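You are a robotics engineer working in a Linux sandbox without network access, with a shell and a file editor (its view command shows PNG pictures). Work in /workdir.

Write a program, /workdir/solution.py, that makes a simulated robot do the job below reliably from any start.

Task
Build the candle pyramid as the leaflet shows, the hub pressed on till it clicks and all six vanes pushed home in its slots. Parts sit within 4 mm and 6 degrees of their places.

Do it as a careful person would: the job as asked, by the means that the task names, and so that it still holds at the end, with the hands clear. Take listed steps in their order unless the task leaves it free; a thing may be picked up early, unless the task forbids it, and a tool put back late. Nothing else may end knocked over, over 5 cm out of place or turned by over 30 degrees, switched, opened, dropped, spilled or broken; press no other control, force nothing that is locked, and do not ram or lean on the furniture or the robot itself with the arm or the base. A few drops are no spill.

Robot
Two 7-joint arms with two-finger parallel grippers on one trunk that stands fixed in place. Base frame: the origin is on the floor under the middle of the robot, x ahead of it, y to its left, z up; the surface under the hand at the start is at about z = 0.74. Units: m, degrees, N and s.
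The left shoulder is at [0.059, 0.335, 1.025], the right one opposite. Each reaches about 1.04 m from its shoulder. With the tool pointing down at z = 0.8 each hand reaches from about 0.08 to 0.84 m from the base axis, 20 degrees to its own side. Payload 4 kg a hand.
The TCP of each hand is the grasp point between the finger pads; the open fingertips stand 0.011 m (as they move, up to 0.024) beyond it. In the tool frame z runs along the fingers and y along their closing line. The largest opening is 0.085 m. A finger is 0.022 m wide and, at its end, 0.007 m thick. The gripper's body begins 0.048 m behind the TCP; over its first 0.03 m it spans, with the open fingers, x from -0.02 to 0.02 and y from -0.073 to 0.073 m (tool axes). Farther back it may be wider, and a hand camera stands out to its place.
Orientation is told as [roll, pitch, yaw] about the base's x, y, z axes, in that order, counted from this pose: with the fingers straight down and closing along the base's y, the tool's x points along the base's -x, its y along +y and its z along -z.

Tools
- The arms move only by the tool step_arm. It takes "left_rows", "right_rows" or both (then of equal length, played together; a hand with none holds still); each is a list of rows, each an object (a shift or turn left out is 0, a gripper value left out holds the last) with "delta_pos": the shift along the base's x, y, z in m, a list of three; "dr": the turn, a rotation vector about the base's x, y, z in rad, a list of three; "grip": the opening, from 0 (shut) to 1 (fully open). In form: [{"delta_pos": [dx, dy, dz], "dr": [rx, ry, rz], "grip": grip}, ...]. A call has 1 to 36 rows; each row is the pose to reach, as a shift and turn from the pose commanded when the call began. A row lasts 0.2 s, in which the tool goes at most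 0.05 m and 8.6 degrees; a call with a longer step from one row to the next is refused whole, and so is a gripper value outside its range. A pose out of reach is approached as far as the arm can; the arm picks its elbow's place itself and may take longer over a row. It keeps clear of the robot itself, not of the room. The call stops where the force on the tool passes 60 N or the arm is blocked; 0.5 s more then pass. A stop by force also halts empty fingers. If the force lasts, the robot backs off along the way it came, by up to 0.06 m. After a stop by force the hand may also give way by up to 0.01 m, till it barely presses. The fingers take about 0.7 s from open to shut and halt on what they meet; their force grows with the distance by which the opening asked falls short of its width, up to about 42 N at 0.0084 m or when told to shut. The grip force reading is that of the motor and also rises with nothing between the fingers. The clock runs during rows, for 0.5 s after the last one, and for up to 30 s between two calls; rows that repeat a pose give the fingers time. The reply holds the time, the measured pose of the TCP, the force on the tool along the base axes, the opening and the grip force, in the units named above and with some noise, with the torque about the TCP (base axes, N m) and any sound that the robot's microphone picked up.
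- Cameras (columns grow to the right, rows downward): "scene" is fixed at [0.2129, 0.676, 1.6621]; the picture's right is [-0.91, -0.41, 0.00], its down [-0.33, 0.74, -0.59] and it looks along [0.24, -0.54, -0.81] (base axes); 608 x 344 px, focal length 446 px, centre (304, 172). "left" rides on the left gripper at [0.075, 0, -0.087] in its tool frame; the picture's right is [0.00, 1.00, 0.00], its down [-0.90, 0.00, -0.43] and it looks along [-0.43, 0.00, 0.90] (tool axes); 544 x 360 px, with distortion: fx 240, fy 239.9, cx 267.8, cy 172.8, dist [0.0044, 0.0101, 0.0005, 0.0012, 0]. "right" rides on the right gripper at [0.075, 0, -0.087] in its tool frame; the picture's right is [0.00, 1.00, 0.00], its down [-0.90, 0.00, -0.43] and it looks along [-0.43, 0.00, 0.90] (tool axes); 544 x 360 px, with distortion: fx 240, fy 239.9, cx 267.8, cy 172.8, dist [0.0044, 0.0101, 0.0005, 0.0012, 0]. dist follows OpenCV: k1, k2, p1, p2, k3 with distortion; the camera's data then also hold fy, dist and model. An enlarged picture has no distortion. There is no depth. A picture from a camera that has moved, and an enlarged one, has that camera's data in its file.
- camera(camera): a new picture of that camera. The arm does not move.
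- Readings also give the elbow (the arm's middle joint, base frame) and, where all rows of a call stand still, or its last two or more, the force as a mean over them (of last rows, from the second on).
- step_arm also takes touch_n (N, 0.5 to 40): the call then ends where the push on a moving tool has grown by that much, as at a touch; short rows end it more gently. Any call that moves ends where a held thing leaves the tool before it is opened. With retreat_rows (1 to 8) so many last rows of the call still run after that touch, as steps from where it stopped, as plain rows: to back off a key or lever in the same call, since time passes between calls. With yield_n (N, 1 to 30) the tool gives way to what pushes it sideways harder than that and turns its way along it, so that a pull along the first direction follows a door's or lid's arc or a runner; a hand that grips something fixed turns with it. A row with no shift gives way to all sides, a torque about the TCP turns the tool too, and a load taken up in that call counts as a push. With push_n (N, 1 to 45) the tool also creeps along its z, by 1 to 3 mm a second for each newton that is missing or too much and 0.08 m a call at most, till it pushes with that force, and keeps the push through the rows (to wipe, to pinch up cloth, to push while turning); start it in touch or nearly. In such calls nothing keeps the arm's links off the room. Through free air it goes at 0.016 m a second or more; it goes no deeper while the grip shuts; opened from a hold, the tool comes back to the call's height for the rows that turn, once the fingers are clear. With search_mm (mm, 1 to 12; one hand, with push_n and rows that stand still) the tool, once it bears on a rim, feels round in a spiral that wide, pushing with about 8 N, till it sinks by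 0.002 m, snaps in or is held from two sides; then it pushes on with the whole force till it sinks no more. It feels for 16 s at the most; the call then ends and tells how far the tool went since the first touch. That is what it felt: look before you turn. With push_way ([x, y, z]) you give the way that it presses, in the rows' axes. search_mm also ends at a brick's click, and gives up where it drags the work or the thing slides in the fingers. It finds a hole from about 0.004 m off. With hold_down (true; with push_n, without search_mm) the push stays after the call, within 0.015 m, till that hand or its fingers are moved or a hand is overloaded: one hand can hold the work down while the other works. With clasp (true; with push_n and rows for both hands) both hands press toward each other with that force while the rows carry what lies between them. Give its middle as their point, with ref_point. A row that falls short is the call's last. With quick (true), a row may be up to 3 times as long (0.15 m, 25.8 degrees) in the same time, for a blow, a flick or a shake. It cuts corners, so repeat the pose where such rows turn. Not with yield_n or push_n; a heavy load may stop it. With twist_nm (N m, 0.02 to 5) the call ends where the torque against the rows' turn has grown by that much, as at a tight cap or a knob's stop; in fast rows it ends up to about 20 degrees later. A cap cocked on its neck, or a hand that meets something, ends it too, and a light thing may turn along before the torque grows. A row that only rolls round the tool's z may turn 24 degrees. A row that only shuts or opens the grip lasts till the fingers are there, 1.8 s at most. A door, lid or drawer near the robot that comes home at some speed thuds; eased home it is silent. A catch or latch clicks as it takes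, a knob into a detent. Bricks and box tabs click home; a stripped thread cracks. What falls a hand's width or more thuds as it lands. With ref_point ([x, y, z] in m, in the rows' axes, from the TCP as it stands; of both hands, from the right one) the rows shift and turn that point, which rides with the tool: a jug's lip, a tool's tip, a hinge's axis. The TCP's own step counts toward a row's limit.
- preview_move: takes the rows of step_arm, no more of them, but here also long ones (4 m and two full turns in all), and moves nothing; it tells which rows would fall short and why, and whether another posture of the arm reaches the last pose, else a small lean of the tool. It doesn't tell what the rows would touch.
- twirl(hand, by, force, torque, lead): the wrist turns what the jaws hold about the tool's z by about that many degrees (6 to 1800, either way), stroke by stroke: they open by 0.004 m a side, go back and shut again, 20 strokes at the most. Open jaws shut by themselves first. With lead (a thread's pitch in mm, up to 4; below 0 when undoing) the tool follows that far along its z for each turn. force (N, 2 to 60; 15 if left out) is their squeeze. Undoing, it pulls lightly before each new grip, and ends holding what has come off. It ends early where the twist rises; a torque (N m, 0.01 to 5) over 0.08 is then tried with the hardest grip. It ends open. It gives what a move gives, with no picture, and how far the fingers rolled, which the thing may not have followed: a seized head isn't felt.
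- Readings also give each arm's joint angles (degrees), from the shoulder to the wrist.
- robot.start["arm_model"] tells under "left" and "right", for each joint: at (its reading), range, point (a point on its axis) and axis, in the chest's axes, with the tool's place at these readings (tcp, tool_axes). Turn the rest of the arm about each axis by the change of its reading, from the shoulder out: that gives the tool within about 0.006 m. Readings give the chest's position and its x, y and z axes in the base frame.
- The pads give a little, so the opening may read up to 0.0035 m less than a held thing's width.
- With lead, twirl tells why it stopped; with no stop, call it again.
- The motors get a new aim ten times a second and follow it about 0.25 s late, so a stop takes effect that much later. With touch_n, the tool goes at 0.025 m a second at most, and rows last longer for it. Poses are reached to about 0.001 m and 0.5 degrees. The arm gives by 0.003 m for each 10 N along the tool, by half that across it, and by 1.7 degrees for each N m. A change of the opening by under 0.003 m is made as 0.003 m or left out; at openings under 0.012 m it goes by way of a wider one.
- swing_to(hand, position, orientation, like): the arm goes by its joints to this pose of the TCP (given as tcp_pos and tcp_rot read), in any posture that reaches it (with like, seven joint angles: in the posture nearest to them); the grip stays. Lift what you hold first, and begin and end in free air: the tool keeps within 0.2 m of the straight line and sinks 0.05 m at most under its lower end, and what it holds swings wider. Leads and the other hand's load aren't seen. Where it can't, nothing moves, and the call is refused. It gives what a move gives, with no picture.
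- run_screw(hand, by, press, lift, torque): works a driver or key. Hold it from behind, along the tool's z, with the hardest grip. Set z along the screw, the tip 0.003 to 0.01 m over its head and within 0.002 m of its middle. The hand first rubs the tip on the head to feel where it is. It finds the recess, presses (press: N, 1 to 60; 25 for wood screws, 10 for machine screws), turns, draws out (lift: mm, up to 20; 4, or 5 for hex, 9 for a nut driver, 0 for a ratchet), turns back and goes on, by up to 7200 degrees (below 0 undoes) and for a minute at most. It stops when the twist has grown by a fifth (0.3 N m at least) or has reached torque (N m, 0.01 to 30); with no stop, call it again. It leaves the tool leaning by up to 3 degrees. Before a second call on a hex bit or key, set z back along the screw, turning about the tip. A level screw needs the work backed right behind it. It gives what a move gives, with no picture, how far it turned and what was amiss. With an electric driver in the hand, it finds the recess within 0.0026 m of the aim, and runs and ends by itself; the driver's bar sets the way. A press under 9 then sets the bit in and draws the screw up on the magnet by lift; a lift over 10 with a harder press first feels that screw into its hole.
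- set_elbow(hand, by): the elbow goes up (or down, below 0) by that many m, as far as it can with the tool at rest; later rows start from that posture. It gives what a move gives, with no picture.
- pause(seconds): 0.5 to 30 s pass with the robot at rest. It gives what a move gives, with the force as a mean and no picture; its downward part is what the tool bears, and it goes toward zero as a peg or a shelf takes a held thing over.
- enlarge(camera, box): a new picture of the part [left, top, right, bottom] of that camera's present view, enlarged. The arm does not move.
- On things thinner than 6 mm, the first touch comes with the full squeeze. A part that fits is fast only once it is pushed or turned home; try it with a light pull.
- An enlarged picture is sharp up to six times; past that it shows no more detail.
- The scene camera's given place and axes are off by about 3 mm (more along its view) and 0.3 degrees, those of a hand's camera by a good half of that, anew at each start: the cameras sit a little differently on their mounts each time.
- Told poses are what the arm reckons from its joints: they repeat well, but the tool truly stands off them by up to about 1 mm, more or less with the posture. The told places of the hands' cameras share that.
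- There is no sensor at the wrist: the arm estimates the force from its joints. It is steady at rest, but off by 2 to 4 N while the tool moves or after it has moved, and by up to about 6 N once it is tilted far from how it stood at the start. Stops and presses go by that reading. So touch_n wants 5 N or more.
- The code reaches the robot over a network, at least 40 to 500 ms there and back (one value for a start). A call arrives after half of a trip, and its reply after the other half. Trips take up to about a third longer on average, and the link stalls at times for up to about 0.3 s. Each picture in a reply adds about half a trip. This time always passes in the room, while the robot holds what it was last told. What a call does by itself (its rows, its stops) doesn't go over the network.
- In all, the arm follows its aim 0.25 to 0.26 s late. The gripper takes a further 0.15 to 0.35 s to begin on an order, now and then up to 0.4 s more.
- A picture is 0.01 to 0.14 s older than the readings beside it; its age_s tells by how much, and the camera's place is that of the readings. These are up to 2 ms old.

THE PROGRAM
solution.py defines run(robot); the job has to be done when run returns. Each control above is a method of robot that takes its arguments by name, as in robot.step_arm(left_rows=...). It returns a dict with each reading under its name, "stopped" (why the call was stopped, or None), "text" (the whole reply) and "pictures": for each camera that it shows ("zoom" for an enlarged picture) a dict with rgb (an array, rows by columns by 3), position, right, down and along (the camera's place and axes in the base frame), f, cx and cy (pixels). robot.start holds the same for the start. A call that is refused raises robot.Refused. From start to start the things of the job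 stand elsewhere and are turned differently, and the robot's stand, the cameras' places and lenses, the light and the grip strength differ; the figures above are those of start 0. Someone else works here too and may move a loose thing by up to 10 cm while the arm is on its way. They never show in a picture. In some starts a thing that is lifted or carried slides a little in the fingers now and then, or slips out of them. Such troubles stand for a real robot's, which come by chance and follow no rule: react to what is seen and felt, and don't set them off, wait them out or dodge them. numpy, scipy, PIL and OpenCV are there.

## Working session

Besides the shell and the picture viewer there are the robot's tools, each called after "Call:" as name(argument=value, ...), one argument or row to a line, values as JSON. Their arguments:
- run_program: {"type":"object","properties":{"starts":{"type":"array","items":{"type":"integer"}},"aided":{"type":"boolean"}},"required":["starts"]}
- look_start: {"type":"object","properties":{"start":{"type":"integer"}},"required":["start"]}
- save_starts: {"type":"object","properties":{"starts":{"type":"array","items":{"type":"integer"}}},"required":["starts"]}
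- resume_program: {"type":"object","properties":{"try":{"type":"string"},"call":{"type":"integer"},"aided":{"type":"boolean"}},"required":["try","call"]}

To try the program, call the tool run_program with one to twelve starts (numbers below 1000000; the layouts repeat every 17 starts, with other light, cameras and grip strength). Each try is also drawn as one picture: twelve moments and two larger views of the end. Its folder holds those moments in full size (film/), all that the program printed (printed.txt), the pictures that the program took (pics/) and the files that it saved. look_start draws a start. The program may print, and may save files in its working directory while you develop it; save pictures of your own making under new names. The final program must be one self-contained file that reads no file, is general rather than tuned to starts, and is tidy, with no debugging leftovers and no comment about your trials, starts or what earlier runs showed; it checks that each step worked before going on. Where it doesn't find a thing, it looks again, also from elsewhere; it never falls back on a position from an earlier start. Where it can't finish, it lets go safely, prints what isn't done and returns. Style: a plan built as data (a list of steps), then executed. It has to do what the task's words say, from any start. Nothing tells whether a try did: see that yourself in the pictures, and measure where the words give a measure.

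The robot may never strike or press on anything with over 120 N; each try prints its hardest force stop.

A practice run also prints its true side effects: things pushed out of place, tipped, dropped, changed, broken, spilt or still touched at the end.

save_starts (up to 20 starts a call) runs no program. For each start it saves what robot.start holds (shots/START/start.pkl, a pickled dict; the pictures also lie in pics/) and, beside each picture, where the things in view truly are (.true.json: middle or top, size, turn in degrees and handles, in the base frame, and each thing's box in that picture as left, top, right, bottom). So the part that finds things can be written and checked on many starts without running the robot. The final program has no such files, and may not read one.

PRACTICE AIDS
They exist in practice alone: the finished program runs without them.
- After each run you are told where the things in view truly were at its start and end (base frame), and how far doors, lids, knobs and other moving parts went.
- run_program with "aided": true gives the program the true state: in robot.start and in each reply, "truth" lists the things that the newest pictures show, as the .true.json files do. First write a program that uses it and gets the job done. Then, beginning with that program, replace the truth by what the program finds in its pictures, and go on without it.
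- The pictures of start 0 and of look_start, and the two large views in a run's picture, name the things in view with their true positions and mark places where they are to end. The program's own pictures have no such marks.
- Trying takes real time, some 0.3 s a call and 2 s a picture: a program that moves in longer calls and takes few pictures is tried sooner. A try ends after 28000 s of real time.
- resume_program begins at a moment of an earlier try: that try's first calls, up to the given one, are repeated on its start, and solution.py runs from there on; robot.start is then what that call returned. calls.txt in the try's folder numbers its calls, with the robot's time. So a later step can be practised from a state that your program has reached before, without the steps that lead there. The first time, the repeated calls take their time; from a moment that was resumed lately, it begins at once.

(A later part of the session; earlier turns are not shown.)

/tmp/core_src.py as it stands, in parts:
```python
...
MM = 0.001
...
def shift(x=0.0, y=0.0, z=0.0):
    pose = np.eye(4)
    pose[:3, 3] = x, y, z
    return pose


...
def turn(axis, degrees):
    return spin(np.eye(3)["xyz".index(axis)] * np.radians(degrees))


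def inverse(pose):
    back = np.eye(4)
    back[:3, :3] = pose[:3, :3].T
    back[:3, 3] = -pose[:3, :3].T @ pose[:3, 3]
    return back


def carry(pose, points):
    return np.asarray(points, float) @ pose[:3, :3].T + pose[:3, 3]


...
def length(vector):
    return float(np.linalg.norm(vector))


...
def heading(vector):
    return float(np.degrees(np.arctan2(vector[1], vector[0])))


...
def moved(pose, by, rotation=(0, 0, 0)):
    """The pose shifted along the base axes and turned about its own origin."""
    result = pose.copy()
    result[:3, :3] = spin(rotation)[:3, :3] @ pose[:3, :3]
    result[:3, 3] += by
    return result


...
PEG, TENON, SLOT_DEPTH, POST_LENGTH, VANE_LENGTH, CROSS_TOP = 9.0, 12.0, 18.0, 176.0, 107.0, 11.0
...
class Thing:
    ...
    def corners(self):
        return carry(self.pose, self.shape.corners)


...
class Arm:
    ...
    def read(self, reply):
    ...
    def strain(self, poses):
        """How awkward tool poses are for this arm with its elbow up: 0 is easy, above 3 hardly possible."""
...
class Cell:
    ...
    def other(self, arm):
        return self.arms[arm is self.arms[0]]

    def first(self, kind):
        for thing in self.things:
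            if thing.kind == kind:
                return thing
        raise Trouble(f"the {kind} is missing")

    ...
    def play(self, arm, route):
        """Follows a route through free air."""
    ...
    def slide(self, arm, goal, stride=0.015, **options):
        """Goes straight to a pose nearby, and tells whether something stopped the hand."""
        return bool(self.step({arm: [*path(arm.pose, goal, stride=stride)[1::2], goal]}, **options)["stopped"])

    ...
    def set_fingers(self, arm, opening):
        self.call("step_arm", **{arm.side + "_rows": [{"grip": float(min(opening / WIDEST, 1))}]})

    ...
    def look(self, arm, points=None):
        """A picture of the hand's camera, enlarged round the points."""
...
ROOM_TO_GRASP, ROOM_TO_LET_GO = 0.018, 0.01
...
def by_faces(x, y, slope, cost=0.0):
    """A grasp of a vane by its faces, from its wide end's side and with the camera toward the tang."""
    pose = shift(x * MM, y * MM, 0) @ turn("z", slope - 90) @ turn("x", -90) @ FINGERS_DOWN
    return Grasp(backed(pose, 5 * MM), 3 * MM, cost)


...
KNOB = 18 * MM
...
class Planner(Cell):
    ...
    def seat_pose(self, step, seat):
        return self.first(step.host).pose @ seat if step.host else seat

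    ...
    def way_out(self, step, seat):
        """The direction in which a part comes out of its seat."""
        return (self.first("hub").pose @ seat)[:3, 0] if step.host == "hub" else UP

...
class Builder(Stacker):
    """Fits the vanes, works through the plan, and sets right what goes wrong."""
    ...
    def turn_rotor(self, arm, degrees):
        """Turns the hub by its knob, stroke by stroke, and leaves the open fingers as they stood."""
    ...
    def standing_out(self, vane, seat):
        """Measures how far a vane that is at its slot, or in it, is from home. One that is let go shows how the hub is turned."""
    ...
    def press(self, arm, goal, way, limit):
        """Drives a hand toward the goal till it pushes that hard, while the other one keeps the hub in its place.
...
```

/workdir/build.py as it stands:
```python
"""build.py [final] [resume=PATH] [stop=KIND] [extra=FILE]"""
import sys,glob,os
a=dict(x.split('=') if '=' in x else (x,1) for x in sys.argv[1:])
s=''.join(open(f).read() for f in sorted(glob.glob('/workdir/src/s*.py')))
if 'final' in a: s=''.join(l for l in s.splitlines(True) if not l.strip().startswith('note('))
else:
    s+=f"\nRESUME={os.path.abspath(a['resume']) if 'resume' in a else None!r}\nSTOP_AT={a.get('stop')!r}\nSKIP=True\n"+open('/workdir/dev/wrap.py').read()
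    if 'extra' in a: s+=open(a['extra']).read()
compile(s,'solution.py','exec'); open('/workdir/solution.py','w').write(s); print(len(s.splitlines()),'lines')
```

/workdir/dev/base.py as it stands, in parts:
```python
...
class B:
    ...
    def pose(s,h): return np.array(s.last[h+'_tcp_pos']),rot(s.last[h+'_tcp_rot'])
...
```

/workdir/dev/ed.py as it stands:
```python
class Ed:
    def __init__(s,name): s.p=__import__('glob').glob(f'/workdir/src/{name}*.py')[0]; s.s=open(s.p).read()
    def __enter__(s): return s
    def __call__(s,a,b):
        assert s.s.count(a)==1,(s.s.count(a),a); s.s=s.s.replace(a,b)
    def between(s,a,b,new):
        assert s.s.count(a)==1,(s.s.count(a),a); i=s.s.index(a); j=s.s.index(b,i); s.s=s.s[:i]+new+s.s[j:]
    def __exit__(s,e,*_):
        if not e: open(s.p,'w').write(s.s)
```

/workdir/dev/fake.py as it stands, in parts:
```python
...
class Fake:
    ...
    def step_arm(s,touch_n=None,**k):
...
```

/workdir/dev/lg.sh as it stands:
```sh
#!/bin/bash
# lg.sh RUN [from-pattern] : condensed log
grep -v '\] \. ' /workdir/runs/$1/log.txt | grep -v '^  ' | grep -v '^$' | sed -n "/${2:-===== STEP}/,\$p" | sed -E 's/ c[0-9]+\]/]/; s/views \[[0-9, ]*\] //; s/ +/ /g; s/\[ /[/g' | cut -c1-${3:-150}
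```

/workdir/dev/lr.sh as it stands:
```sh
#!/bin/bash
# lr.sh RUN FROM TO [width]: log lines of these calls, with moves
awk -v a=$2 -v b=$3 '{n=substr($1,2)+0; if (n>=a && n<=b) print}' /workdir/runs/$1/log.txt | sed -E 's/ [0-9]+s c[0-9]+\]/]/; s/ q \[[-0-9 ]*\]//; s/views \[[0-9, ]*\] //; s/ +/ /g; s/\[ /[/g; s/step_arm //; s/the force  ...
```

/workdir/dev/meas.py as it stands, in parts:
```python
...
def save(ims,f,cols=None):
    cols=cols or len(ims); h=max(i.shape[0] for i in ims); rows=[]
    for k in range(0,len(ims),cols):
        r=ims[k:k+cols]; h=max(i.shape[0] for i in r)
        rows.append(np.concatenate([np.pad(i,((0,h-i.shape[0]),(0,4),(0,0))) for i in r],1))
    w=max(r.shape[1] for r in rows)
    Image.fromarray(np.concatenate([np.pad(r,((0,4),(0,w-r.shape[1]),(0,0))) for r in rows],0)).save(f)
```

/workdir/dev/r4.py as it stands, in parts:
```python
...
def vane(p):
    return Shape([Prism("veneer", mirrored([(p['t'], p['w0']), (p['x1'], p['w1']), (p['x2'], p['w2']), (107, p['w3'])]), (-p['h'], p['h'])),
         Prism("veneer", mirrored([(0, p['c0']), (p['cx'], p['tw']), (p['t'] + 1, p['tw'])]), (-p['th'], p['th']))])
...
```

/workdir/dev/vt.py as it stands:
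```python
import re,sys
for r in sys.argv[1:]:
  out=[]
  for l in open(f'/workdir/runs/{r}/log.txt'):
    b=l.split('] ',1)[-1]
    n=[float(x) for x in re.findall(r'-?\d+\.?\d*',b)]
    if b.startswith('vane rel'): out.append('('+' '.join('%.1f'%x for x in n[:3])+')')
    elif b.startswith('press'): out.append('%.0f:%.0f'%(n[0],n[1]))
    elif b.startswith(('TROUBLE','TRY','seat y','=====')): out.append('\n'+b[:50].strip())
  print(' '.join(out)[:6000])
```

View /workdir/pics/m.png

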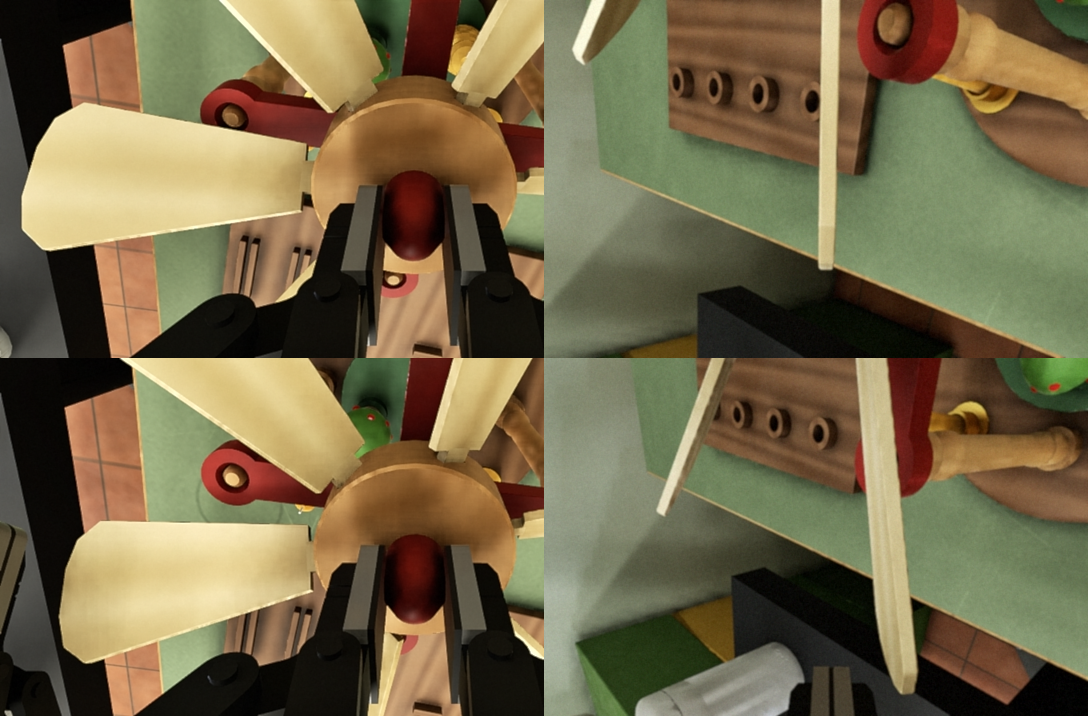

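```bash
cd /workdir; cat > solution.py <<'E'
import numpy as np, cv2
from scipy.spatial.transform import Rotation as R
def run(robot):
    r = robot.step_arm(right_rows=[{"grip": 0.0}])
    def go(r, pos, rot, n):
        d = np.array(pos) - r["right_tcp_pos"]
        dr = (R.from_euler("xyz", rot, degrees=True) * R.from_euler("xyz", r["right_tcp_rot"], degrees=True).inv()).as_rotvec()
        return robot.step_arm(right_rows=[dict(delta_pos=(d * k / n).tolist(), dr=(dr * k / n).tolist()) for k in range(1, n + 1)])
    way = np.array([np.cos(np.radians(8.8)), np.sin(np.radians(8.8)), 0]); p = np.array([0.3356, 0.0385, 0.975]); ims = []
    r = go(r, p, [-45.2, -1.0, -171.2], 3)
    for k in (5, 6.5, 8, 9, 10, 11, 12, 14):
        r = go(r, p + way * k / 1000, [-45.2, -1.0, -171.2], 2)
        a = robot.enlarge(camera="right", box=[222, 175, 313, 235])["pictures"]["zoom"]["rgb"]
        ims.append(cv2.resize(np.ascontiguousarray(a[..., ::-1]), (362, 240)))
        print(k, np.round((np.array(r["right_tcp_pos"]) - p) @ way * 1000, 1), r["right_ft_force"], r["left_torque"], r["left_grasp_force"])
    cv2.imwrite("steps.png", np.vstack([np.hstack(ims[:4]), np.hstack(ims[4:])]))
E
```

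```text
(no output)
```

Call:
resume_program(
  try="025_start26",
  call=859,
)

```text
refused: call: 1 to 848 in that try
```

View /workdir/runs/026_start26/steps.png

```text
The path /workdir/runs/026_start26/steps.png does not exist. Please provide a valid path.
```

Call:
resume_program(
  try="025_start26",
  call=800,
)

```text
start 26: the program ran to its end; ended at 1298 s after 18 calls; force stops 0; side effects: advent hub is still touched; picture: runs/026_start26/film.png
truly, at the start (base frame, m): pyramid base middle [0.493, 0.056, 0.758], turned -89.0 degrees; pyramid turntable middle [0.666, 0.446, 0.844], turned -128.0 degrees; skep figure middle [0.399, 0.529, 0.753], turned 174.0 degrees; apple tree figure middle [0.313, 0.034, 0.773], turned 179.0 degrees; turned post middle [0.472, 0.46, 0.844], turned -91.0 degrees; beeswax candle middle [0.387, 0.461, 0.79], turned -91.0 degrees; turned post middle [0.471, 0.396, 0.844], turned -91.0 degrees; beeswax candle middle [0.386, 0.397, 0.79], turned -91.0 degrees; turned post middle [0.47, 0.332, 0.844], turned -91.0 degrees; beeswax candle middle [0.385, 0.333, 0.79], turned -91.0 degrees; turned post middle [0.47, 0.268, 0.844], turned -91.0 degrees; beeswax candle middle [0.385, 0.269, 0.79], turned -91.0 degrees; pyramid cross middle [0.539, -0.278, 0.77], turned -95.0 degrees; pyramid vane middle [0.451, -0.167, 0.771], turned -95.0 degrees; pyramid vane middle [0.44, -0.292, 0.771], turned -95.0 degrees; pyramid vane middle [0.405, -0.163, 0.771], turned -95.0 degrees
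truly, at the end (base frame, m): pyramid base middle [0.472, 0.074, 0.758], turned -88.0 degrees; pyramid turntable middle [0.472, 0.073, 0.862], turned 19.0 degrees; skep figure middle [0.5, 0.083, 0.805], turned -52.0 degrees; apple tree figure middle [0.443, 0.064, 0.815], turned -3.0 degrees; turned post middle [0.54, 0.076, 0.845], turned -177.0 degrees; beeswax candle middle [0.531, 0.138, 0.793], turned -57.0 degrees; turned post middle [0.474, 0.006, 0.845], turned -102.0 degrees; beeswax candle middle [0.411, 0.008, 0.793], turned 123.0 degrees; turned post middle [0.404, 0.071, 0.845], turned -42.0 degrees; beeswax candle middle [0.407, 0.132, 0.793], turned 32.0 degrees; turned post middle [0.469, 0.141, 0.845], turned -102.0 degrees; beeswax candle middle [0.536, 0.014, 0.793], turned -73.0 degrees; pyramid cross middle [0.471, 0.073, 0.925], turned -88.0 degrees; pyramid vane middle [0.422, 0.117, 0.96], turned 138.0 degrees; pyramid vane middle [0.521, 0.028, 0.961], turned -42.0 degrees; pyramid vane middle [0.534, 0.094, 0.961], turned 18.0 degrees
5 5.2 [-1.0, 2.4, -2.0] [0.22, -0.25, 0.21] 26.9
6.5 5.7 [-0.6, 2.8, -1.3] [0.18, -0.23, 0.2] 27.2
8 7.6 [-1.5, 2.3, 0.4] [0.05, -0.7, 0.24] 27.0
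9 9.7 [-0.1, 3.1, -1.3] [0.02, -0.08, 0.12] 27.0
10 9.8 [-0.3, 3.2, -0.8] [-0.01, -0.1, 0.11] 26.7
11 11.1 [-1.1, 3.4, -0.6] [0.09, 0.02, 0.11] 26.8
12 11.6 [-0.3, 3.4, -0.6] [0.06, -0.08, 0.1] 26.5
14 14.3 [-0.2, 3.0, -0.1] [0.09, -0.08, 0.11] 25.9
```

View /workdir/runs/026_start26/steps.png

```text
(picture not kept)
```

```bash
cd /workdir
cd dev; python3 - <<'E'
from ed import Ed
with Ed('s7') as r:
    r.between("# Poses of the shut fingers","# Holds on the knob",'''# Poses of the shut fingers with the broad back of one at a vane's end; their narrow sides would slide off it.
PUSHERS = np.array([shift(13 * MM) @ turn("x", tilt) @ by_faces(VANE_LENGTH, 0, slope).pose @ turn("z", roll)
                    for slope in (90, 80) for tilt in (0, 22, -22, 45, -45) for roll in (90, -90)])

''')
with Ed('s8') as r:
    r("with the side of the shut fingers","with the back of a finger")
    r('''            route = next(filter(None, (self.route(arm, vane.pose @ shift(0.008) @ pusher) for pusher in PUSHERS)), None)
''','''            poses = vane.pose @ shift(0.009) @ PUSHERS
            costs = arm.strain(poses) + [length(between(arm.pose, pose)[1]) for pose in poses]
            route = next(filter(None, (self.route(arm, pose) for pose in poses[np.argsort(costs)])), None)
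''')
E
cd ..; python3 build.py resume=runs/024_start26/state_609.pkl
```

```text
2293 lines
```

Call:
resume_program(
  try="024_start26",
  call=609,
)

```text
start 26: the program ran to its end; ended at 1807 s after 451 calls; force stops 0; side effects: none; picture: runs/027_start26/film.png
truly, at the start (base frame, m): pyramid base middle [0.493, 0.056, 0.758], turned -89.0 degrees; pyramid turntable middle [0.666, 0.446, 0.844], turned -128.0 degrees; skep figure middle [0.399, 0.529, 0.753], turned 174.0 degrees; apple tree figure middle [0.313, 0.034, 0.773], turned 179.0 degrees; turned post middle [0.472, 0.46, 0.844], turned -91.0 degrees; beeswax candle middle [0.387, 0.461, 0.79], turned -91.0 degrees; turned post middle [0.471, 0.396, 0.844], turned -91.0 degrees; beeswax candle middle [0.386, 0.397, 0.79], turned -91.0 degrees; turned post middle [0.47, 0.332, 0.844], turned -91.0 degrees; beeswax candle middle [0.385, 0.333, 0.79], turned -91.0 degrees; turned post middle [0.47, 0.268, 0.844], turned -91.0 degrees; beeswax candle middle [0.385, 0.269, 0.79], turned -91.0 degrees; pyramid cross middle [0.539, -0.278, 0.77], turned -95.0 degrees; pyramid vane middle [0.451, -0.167, 0.771], turned -95.0 degrees; pyramid vane middle [0.44, -0.292, 0.771], turned -95.0 degrees; pyramid vane middle [0.405, -0.163, 0.771], turned -95.0 degrees
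truly, at the end (base frame, m): pyramid base middle [0.479, 0.078, 0.758], turned -87.0 degrees; pyramid turntable middle [0.48, 0.078, 0.862], turned 3.0 degrees; skep figure middle [0.51, 0.08, 0.805], turned -68.0 degrees; apple tree figure middle [0.45, 0.077, 0.815], turned -19.0 degrees; turned post middle [0.547, 0.081, 0.845], turned -177.0 degrees; beeswax candle middle [0.538, 0.143, 0.793], turned -57.0 degrees; turned post middle [0.483, 0.01, 0.845], turned -101.0 degrees; beeswax candle middle [0.42, 0.011, 0.793], turned 123.0 degrees; turned post middle [0.411, 0.074, 0.845], turned -41.0 degrees; beeswax candle middle [0.414, 0.136, 0.793], turned 33.0 degrees; turned post middle [0.476, 0.146, 0.845], turned -101.0 degrees; beeswax candle middle [0.544, 0.019, 0.793], turned -72.0 degrees; pyramid cross middle [0.479, 0.078, 0.925], turned -87.0 degrees; pyramid vane middle [0.445, 0.135, 0.961], turned 122.0 degrees; pyramid vane middle [0.511, 0.137, 0.961], turned 61.0 degrees; pyramid vane middle [0.515, 0.022, 0.961], turned -58.0 degrees
Given up: no grasp of the vane is free.
Not done: 1 x vane
```

```bash
cd /workdir; python3 dev/sm.py 027; python3 dev/vt.py 027_start26; grep "vane rel" runs/027_start26/log.txt | sed 's/.*yaw/yaw/' | tr '\n' ' '; grep -A1 -E "right [0-9]+ .* w 0.0 " runs/027_start26/log.txt | grep -E "right [0-9]{2} " | cut -c1-150
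```

```text
027_start26 [1060 1807s c35] vanes -0.7/29 0.0/34 -0.2/18 | 
   [842 1347s] vane: the right hand finds no way out | in park < line_up < work < run < run < <module> < _run_code < _
   [871 1401s] vane: a vane has left its seat | in look_over < work < run < run < <module> < _run_code < _run_m
   [900 1459s] vane: the vane is not where it seemed to be | in inspect < fetch < carry_out < work < run < run < <module> < 
   [923 1507s] vane: the vane is not where it seemed to be | in inspect < fetch < carry_out < work < run < run < <module> < 
   [953 1575s] vane: the vane is not where it seemed to be | in inspect < fetch < carry_out < work < run < run < <module> < 
   [982 1632s] vane: the vane is not where it seemed to be | in inspect < fetch < carry_out < work < run < run < <module> < 
   [1007 1694s] vane: the vane is not where it seemed to be | in inspect < fetch < carry_out < work < run < run < <module> < 
   [1027 1736s] vane: the vane is not where it seemed to be | in inspect < fetch < carry_out < work < run < run < <module> < 
   [1059 1803s] vane: no grasp of the vane is free | in fetch < carry_out < work < run < run < <module> < _run_code 

===== STEP vane 
TRY 0.3 [20.8   0.59  0.17] 11:0 8:1 7:3 6:6 4:12 (14.2 -0.1 0.1) 5:0 5:2 3:6 -2:5 (7.1 0.0 0.0) 11:0 11:4 11:7 10:12 9:17 4:16 -2:14 (-0.2 -0.1 -0.4) 22:0 19:0 16:0 13:2 13:6 13:11 13:17 13:23 12:23 12:28 12:29 12:29 12:29 12:30 (-0.7 0.2 -1.4) 
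===== STEP vane 
TRY 0.25799720155147954 [20.36  0.2  -0.08] 11:0 8:0 7:3 7:6 5:9 -1:7 (9.1 -0.3 0.0) 13:0 13:4 13:8 11:12 11:17 9:20 3:20 -1:19 (-0.2 -0.2 -0.6) 22:0 18:0 15:-0 12:1 13:4 12:10 12:14 12:18 12:23 12:27 12:31 12:35 (0.0 -0.5 -0.3) 
===== STEP vane 
TRY 0.24431761024245857 [20.61  0.44  0.03] 11:0 8:1 7:4 6:5 4:8 -1:7 (8.4 0.1 0.1) 12:0 13:2 12:5 11:8 11:12 10:16 8:18 -0:14 (0.2 -0.2 -0.6) 22:0 19:1 17:-0 13:0 12:3 6:-0 4:-0 0:-0 (-0.2 0.1 0.1) 
TROUBLE the right hand finds no way out | in park 
TROUBLE a vane has left its seat | in look_over < 
===== STEP vane 
TROUBLE the vane is not where it seemed to be | in 
===== STEP vane 
TROUBLE the vane is not where it seemed to be | in 
===== STEP vane 
TROUBLE the vane is not where it seemed to be | in 
===== STEP vane 
TROUBLE the vane is not where it seemed to be | in 
===== STEP vane 
TROUBLE the vane is not where it seemed to be | in 
===== STEP vane 
TROUBLE the vane is not where it seemed to be | in 
===== STEP vane 
TROUBLE no grasp of the vane is free | in fetch <
yaw -86.7 yaw -86.3 yaw -86.6 yaw -85.9 yaw 33.9 yaw 35.2 yaw 38.3 yaw 8.2 yaw 8.7 yaw 18.7 [672 1126s c9] . step_arm right 21   [0.3112, -0.0073, 1.0039] [-9.2, 0.5, 123.4] F [-0.8, 1.8, 0.4] w 0.0 q [  39   12  -19  103    9   58 -118] 
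[749 1231s c12] . step_arm right 21   [0.4724, -0.1005, 0.9972] [-9.9, 0.1, -174.9] F [0.6, 1.4, -0.1] w 0.0 q [ -5  28 -43  88  11  66 -32] 
[828 1329s c17] . step_arm right 21   [0.3032, 0.0332, 0.9771] [1.1, -23.0, 98.4] F [-0.2, 2.0, 0.5] w 0.0 q [  15   17  -34  109  -13   44 -120] 
```

```bash
cd /workdir; cat build.py; ls runs/027_start26/state_*; dev/lr.sh 027_start26 827 843 150 | grep -E "\] \. |TROU" | grep -vE "left 2"; dev/lg.sh 027_start26 | grep audit | tr '\n' ' '
```

```text
"""build.py [final] [resume=PATH] [stop=KIND] [extra=FILE]"""
import sys,glob,os
a=dict(x.split('=') if '=' in x else (x,1) for x in sys.argv[1:])
s=''.join(open(f).read() for f in sorted(glob.glob('/workdir/src/s*.py')))
if 'final' in a: s=''.join(l for l in s.splitlines(True) if not l.strip().startswith('note('))
else:
    s+=f"\nRESUME={os.path.abspath(a['resume']) if 'resume' in a else None!r}\nSTOP_AT={a.get('stop')!r}\nSKIP=True\n"+open('/workdir/dev/wrap.py').read()
    if 'extra' in a: s+=open(a['extra']).read()
compile(s,'solution.py','exec'); open('/workdir/solution.py','w').write(s); print(len(s.splitlines()),'lines')
runs/027_start26/state_1007.pkl
runs/027_start26/state_1010.pkl
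runs/027_start26/state_1027.pkl
runs/027_start26/state_1028.pkl
runs/027_start26/state_1059.pkl
runs/027_start26/state_609.pkl
runs/027_start26/state_693.pkl
runs/027_start26/state_767.pkl
runs/027_start26/state_842.pkl
runs/027_start26/state_871.pkl
runs/027_start26/state_874.pkl
runs/027_start26/state_900.pkl
runs/027_start26/state_901.pkl
runs/027_start26/state_923.pkl
runs/027_start26/state_924.pkl
runs/027_start26/state_953.pkl
runs/027_start26/state_956.pkl
runs/027_start26/state_982.pkl
runs/027_start26/state_985.pkl
[827] . right 1 0.0 [0.3177 0.0376 0.9731] [-45.5 5.1 -176.1] F [-0.6 2.6 -0.4] w 0.0 
[828] . right 21 [0.3032 0.0332 0.9771] [1.1 -23.0 98.4] F [-0.2 2.0 0.5] w 0.0 
[829] . right 5 [0.3378 0.0534 0.9679] [0.9 -23.3 98.1] F [-1.0 1.5 0.1] w 0.0 
[830] . right 2 [0.3408 0.0535 0.9681] [0.9 -23.3 98.1] F [-1.6 1.3 -0.1] w 0.0 
[831] . right 2 [0.3433 0.0545 0.9681] [0.9 -23.3 98.1] F [-0.9 1.8 -0.2] w 0.0 
[832] . right 2 [0.3471 0.0544 0.9675] [0.9 -23.3 98.1] F [-1.1 2.1 -0.3] w 0.0 
[833] . right 2 [0.348 0.0559 0.9684] [1.0 -23.4 98.3] F [-4.1 2.1 1.2] w 0.0 
[834] . right 2 [0.3528 0.0554 0.9671] [0.9 -23.3 98.2] F [-1.0 2.7 -1.0] w 0.0 
[835] . right 2 [0.3555 0.0563 0.9672] [1.0 -23.3 97.8] F [-0.8 2.4 -0.7] w 0.0 
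[836] . right 2 [0.3589 0.0564 0.9677] [1.0 -23.3 98.2] F [-1.0 2.4 -0.7] w 0.0 
[837] . right 3 [0.3384 0.0533 0.9681] [0.9 -23.3 98.3] F [-0.5 3.4 -1.2] w 0.0 
[840] . left 1 0.3294117647058823 [0.4778 0.0772 0.9981] [0.0 0.1 -81.1] F [0.0 0.9 -2.7] w 0.0275 
[841] . left 6 [0.478 0.0772 1.0685] [0.1 0.0 -81.1] F [-0.4 -0.6 -1.5] w 0.0275 
[842] . right 4 {'touch_n': 12} [0.3387 0.0533 1.0084] [0.9 -23.3 98.3] F [-0.9 2.5 -1.1] w 0.0 
[842] TROUBLE the right hand finds no way out | in park < line_up < work < run < run < <module> < _run_code < _
[843] . left 1 0.4411764705882352 [0.478 0.0771 1.0683] [0.0 0.0 -81.1] F [-0.4 -0.7 -1.5] w 0.0376 
[871 1401s] audit candle 0.44 85 [871 1401s] audit candle 0.50 121 [871 1401s] audit candle 0.60 60 [871 1401s] audit candle 0.46 139 [871 1401s] audit vane 0.31 91 [871 1401s] audit vane 0.33 185 [871 1401s] audit vane 0.31 295 [871 1401s] audit vane 0.10 184 
```

```bash
cd /workdir; cat > dev/x_push.py <<'E'

def _push_home(self, arm, step, seat, left):
    vane, out, holder, hub = arm.held, self.way_out(step, seat), self.other(arm), self.first("hub")
    self.press(arm, moved(arm.pose, -out * (left + 0.004)), -out, 29)
    arm.held, vane.host, vane.built, vane.pose = None, hub, True, self.seat_pose(step, seat)
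    self.set_fingers(arm, arm.width + ROOM_TO_LET_GO)
    self.slide(arm, moved(arm.pose, out * 0.065))
    self.standing_out(vane, seat); self.set_fingers(arm, 0); yaw0 = heading(hub.pose[:3, 0])
    up = np.sign((vane.pose @ turn("x", 10))[2, 1] - vane.pose[2, 1]); ims = []
    for tilt, slope, bias, deep, side in [(45, 90, 0, 0, 0), (45, 80, 0, 0, 0), (45, 90, 6, 0, 0), (45, 90, -6, 0, 0), (22, 90, 0, 0, 0), (22, 90, 6, 0, 0), (22, 90, -6, 0, 0), (45, 90, 0, 8, 0), (45, 90, 0, -6, 0), (45, 90, 0, 0, 3), (45, 90, 0, 0, -3), (45, 90, 0, 0, 0)]:
        end = shift(*carry(vane.pose, np.array([VANE_LENGTH * MM, 0, 0])))
        poses = [end @ turn("z", bias) @ inverse(end) @ vane.pose @ shift(0.022) @ turn("x", up * tilt) @ by_faces(VANE_LENGTH, 0, slope).pose @ shift(0, side * MM, deep * MM) @ turn("z", roll) for roll in (90, -90)]
        poses.sort(key=lambda pose: length(between(arm.pose, pose)[1]))
        route = next(filter(None, (self.route(arm, pose) for pose in poses)), None)
        if not route: print(tilt, slope, bias, deep, side, 'no route'); continue
        self.play(arm, route); y = heading(hub.pose[:3, 0]); _S['F'] = 0
        self.press(arm, moved(arm.pose, -vane.pose[:3, 0] * 0.021), -vane.pose[:3, 0], 20)
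        self.look(arm, vane.corners()); im = _S['last']['pictures']['zoom']['rgb']; ims.append(cv2.resize(np.ascontiguousarray(im[..., ::-1]), (362, 240)))
        self.slide(arm, moved(arm.pose, vane.pose[:3, 0] * 0.022))
        self.standing_out(vane, seat)
        print(tilt, slope, bias, deep, side, 'turned %.1f' % (heading(hub.pose[:3, 0]) - y))
        if abs(heading(hub.pose[:3, 0]) - yaw0) > 6:
            self.set_fingers(holder, KNOB + ROOM_TO_LET_GO); self.turn_rotor(holder, yaw0 - heading(hub.pose[:3, 0])); self.set_fingers(holder, 0); self.anchor = holder.pose; self.standing_out(vane, seat)
    ims += [ims[0] * 0] * (12 - len(ims))
    cv2.imwrite('steps.png', np.vstack([np.hstack(ims[k:k + 4]) for k in (0, 4, 8)]))
    raise SystemExit
Builder.push_home = _push_home
E
python3 build.py resume=runs/027_start26/state_767.pkl extra=dev/x_push.py
```

```text
2320 lines
```

Call:
resume_program(
  try="027_start26",
  call=767,
)

```text
start 26: the program ran to its end; ended at 1392 s after 117 calls; force stops 0; side effects: none; picture: runs/028_start26/film.png
truly, at the start (base frame, m): pyramid base middle [0.493, 0.056, 0.758], turned -89.0 degrees; pyramid turntable middle [0.666, 0.446, 0.844], turned -128.0 degrees; skep figure middle [0.399, 0.529, 0.753], turned 174.0 degrees; apple tree figure middle [0.313, 0.034, 0.773], turned 179.0 degrees; turned post middle [0.472, 0.46, 0.844], turned -91.0 degrees; beeswax candle middle [0.387, 0.461, 0.79], turned -91.0 degrees; turned post middle [0.471, 0.396, 0.844], turned -91.0 degrees; beeswax candle middle [0.386, 0.397, 0.79], turned -91.0 degrees; turned post middle [0.47, 0.332, 0.844], turned -91.0 degrees; beeswax candle middle [0.385, 0.333, 0.79], turned -91.0 degrees; turned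 post middle [0.47, 0.268, 0.844], turned -91.0 degrees; beeswax candle middle [0.385, 0.269, 0.79], turned -91.0 degrees; pyramid cross middle [0.539, -0.278, 0.77], turned -95.0 degrees; pyramid vane middle [0.451, -0.167, 0.771], turned -95.0 degrees; pyramid vane middle [0.44, -0.292, 0.771], turned -95.0 degrees; pyramid vane middle [0.405, -0.163, 0.771], turned -95.0 degrees
truly, at the end (base frame, m): pyramid base middle [0.48, 0.078, 0.758], turned -87.0 degrees; pyramid turntable middle [0.479, 0.078, 0.862], turned 10.0 degrees; skep figure middle [0.509, 0.083, 0.805], turned -69.0 degrees; apple tree figure middle [0.45, 0.073, 0.815], turned -21.0 degrees; turned post middle [0.547, 0.081, 0.845], turned -177.0 degrees; beeswax candle middle [0.538, 0.143, 0.793], turned -57.0 degrees; turned post middle [0.483, 0.01, 0.845], turned -101.0 degrees; beeswax candle middle [0.42, 0.011, 0.793], turned 123.0 degrees; turned post middle [0.412, 0.074, 0.845], turned -41.0 degrees; beeswax candle middle [0.415, 0.136, 0.793], turned 33.0 degrees; turned post middle [0.476, 0.146, 0.845], turned -101.0 degrees; beeswax candle middle [0.545, 0.019, 0.793], turned -72.0 degrees; pyramid cross middle [0.479, 0.078, 0.926], turned -87.0 degrees; pyramid vane middle [0.437, 0.129, 0.961], turned 129.0 degrees; pyramid vane middle [0.503, 0.14, 0.961], turned 69.0 degrees; pyramid vane middle [0.521, 0.026, 0.961], turned -51.0 degrees
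45 90 0 0 0 no route
45 80 0 0 0 no route
45 90 6 0 0 no route
45 90 -6 0 0 no route
22 90 0 0 0 turned 10.0
22 90 6 0 0 turned 10.5
22 90 -6 0 0 turned 8.8
45 90 0 8 0 no route
45 90 0 -6 0 no route
45 90 0 0 3 no route
45 90 0 0 -3 no route
45 90 0 0 0 no route
```

```bash
cd /workdir; python3 dev/vt.py 028_start26 | sed 's/ 22:0/\n/g; s/ 21:0/\n/g' | cut -c1-160
```

```text
===== STEP vane 
TRY 0.3 [20.02 -0.09 -0.  ] 11:0 7:0 6:2 5:6 4:9 -2:6 (7.2 -0.4 0.4) 11:0 12:3 11:7 10:11 10:16 10:18 7:19 -3:14 (-0.1 -0.2 -0.5)
 18:-0 14:0 12:1 7:1 5:1 2:1 0:1 (-0.1 -0.3 0.3) (-0.1 -0.2 -0.1)
 18:-0 15:0 12:0 10:1 6:-0 4:-0 0:0 (-0.0 -0.1 -0.2) (-0.1 -0.1 -0.2)
 19:0 15:-1 12:-0 8:-1 6:0 3:0 1:0 (-0.3 -0.5 0.3) (-0.0 -0.2 -0.2)
```

```bash
cd /workdir; python3 -c "
from PIL import Image
Image.open('runs/028_start26/steps.png').crop((0,0,1086,240)).save('pics/m.png')"; sed -n '/^def fingertip/,$p' src/s2_shapes.py
```

```text
def fingertip(opening):
    """How far the fingertips stand beyond the TCP."""
    return np.sqrt(0.0575 ** 2 - (opening / 2 - 0.0057) ** 2) - 0.033


def hand_shape(opening):
    """The fingers and the palm, as far as the hand's own camera sees them."""
    y, z = opening / 2 / MM, fingertip(opening) / MM
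    sides = [[(y, z - 38), (y + 7, z - 38), (y + 7, z), (y, z)],
             [(y + 7, z - 38), (y + 14, z - 38), (y + 14, z - 8), (y + 7, z - 4)],
             [(7, -78), (20, -84), (y + 13, z - 52), (y + 13, z - 38), (y + 1, z - 38)],
             [(25, -88), (66, -88), (y + 32, z - 52), (y + 13, z - 38), (y + 8, z - 50)]]
    side_view = turn("z", 90) @ turn("x", 90)
    solids = [block("hand", (-32, 32), (-40, 40), (-140, -70)), block("hand", (-21, 21), (-18, 18), (-70, -56))]
    for yaw in (0, 180):
        for polygon, half in zip(sides, (11, 8, 20, 14)):
            solids.append(Prism("hand", polygon, (-half, half), turn("z", yaw) @ side_view))
    return Shape(solids)
```

View /workdir/pics/m.png

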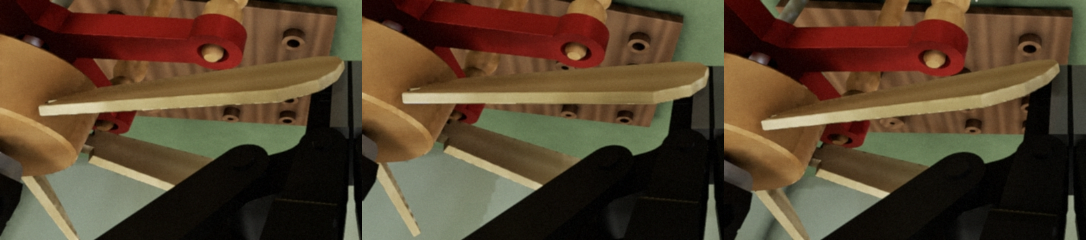

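```bash
cd /workdir; python3 - <<'E'
s=open('dev/x_push.py').read()
a=s.index("    for tilt, slope, bias"); b=s.index("        poses.sort(")
s=s[:a]+'''    for tilt, slope, bias, deep, side in [(22, 80, 'back', 0, 0), (0, 80, 'back', 0, 0), (22, 72, 'back', 0, 0), (0, 72, 'back', 0, 0), (35, 75, 'back', 0, 0), (22, 80, 'back', -12, 0), (0, 80, 'back', -12, 0), (0, 80, 'side', 0, 0), (0, 72, 'side', 0, 0), (22, 80, 'side', 0, 0), (45, 80, 'side', 0, 0), (45, 70, 'side', 0, 0), (22, 70, 'side', 0, 0), (0, 80, 'side', 0, 2), (0, 80, 'side', 0, -2), (-22, 80, 'back', 0, 0)]:
        P = vane.pose @ shift(0.009) @ turn("x", up * tilt) @ by_faces(VANE_LENGTH, 0, slope).pose
        poses = [P @ shift(-0.013, side * MM, deep * MM) @ turn("z", roll) for roll in (90, -90)] if bias == 'back' else [P @ shift(-0.0105, side * MM, -0.013 + deep * MM)]
'''+s[b:]
s=s.replace("        self.look(arm, vane.corners()); im = _S['last']['pictures']['zoom']['rgb']; ims.append(cv2.resize(np.ascontiguousarray(im[..., ::-1]), (362, 240)))\n","")
s=s[:s.index("    ims += ")]+"    raise SystemExit\nBuilder.push_home = _push_home\n"
open('dev/x_push.py','w').write(s)
E
python3 build.py resume=runs/027_start26/state_767.pkl extra=dev/x_push.py
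```

```text
2317 lines
```

Call:
resume_program(
  try="027_start26",
  call=767,
)

```text
start 26: the program ran to its end; ended at 1592 s after 303 calls; force stops 0; side effects: none; picture: runs/029_start26/film.png
truly, at the start (base frame, m): pyramid base middle [0.493, 0.056, 0.758], turned -89.0 degrees; pyramid turntable middle [0.666, 0.446, 0.844], turned -128.0 degrees; skep figure middle [0.399, 0.529, 0.753], turned 174.0 degrees; apple tree figure middle [0.313, 0.034, 0.773], turned 179.0 degrees; turned post middle [0.472, 0.46, 0.844], turned -91.0 degrees; beeswax candle middle [0.387, 0.461, 0.79], turned -91.0 degrees; turned post middle [0.471, 0.396, 0.844], turned -91.0 degrees; beeswax candle middle [0.386, 0.397, 0.79], turned -91.0 degrees; turned post middle [0.47, 0.332, 0.844], turned -91.0 degrees; beeswax candle middle [0.385, 0.333, 0.79], turned -91.0 degrees; turned post middle [0.47, 0.268, 0.844], turned -91.0 degrees; beeswax candle middle [0.385, 0.269, 0.79], turned -91.0 degrees; pyramid cross middle [0.539, -0.278, 0.77], turned -95.0 degrees; pyramid vane middle [0.451, -0.167, 0.771], turned -95.0 degrees; pyramid vane middle [0.44, -0.292, 0.771], turned -95.0 degrees; pyramid vane middle [0.405, -0.163, 0.771], turned -95.0 degrees
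truly, at the end (base frame, m): pyramid base middle [0.485, 0.08, 0.758], turned -87.0 degrees; pyramid turntable middle [0.485, 0.079, 0.862], turned 16.0 degrees; skep figure middle [0.514, 0.088, 0.805], turned -73.0 degrees; apple tree figure middle [0.456, 0.071, 0.815], turned -24.0 degrees; turned post middle [0.553, 0.083, 0.845], turned -177.0 degrees; turned post middle [0.488, 0.012, 0.845], turned -102.0 degrees; beeswax candle middle [0.425, 0.013, 0.793], turned 123.0 degrees; turned post middle [0.417, 0.076, 0.845], turned -41.0 degrees; beeswax candle middle [0.42, 0.137, 0.793], turned 33.0 degrees; turned post middle [0.481, 0.147, 0.845], turned -101.0 degrees; beeswax candle middle [0.55, 0.02, 0.793], turned -72.0 degrees; pyramid cross middle [0.484, 0.079, 0.925], turned -87.0 degrees; pyramid vane middle [0.438, 0.126, 0.961], turned 135.0 degrees; pyramid vane middle [0.502, 0.144, 0.961], turned 75.0 degrees; pyramid vane middle [0.532, 0.033, 0.961], turned -45.0 degrees; pyramid vane middle [0.549, 0.097, 0.961], turned 15.0 degrees
22 80 back 0 0 turned 11.0
0 80 back 0 0 turned 4.7
22 72 back 0 0 turned -0.7
0 72 back 0 0 turned 0.3
35 75 back 0 0 turned 11.7
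22 80 back -12 0 turned 9.3
0 80 back -12 0 turned 7.5
0 80 side 0 0 turned 1.0
0 72 side 0 0 turned 0.7
22 80 side 0 0 turned 1.8
45 80 side 0 0 no route
45 70 side 0 0 turned 7.0
22 70 side 0 0 turned 5.5
0 80 side 0 2 turned 1.6
0 80 side 0 -2 turned 0.8
-22 80 back 0 0 turned 4.8
```

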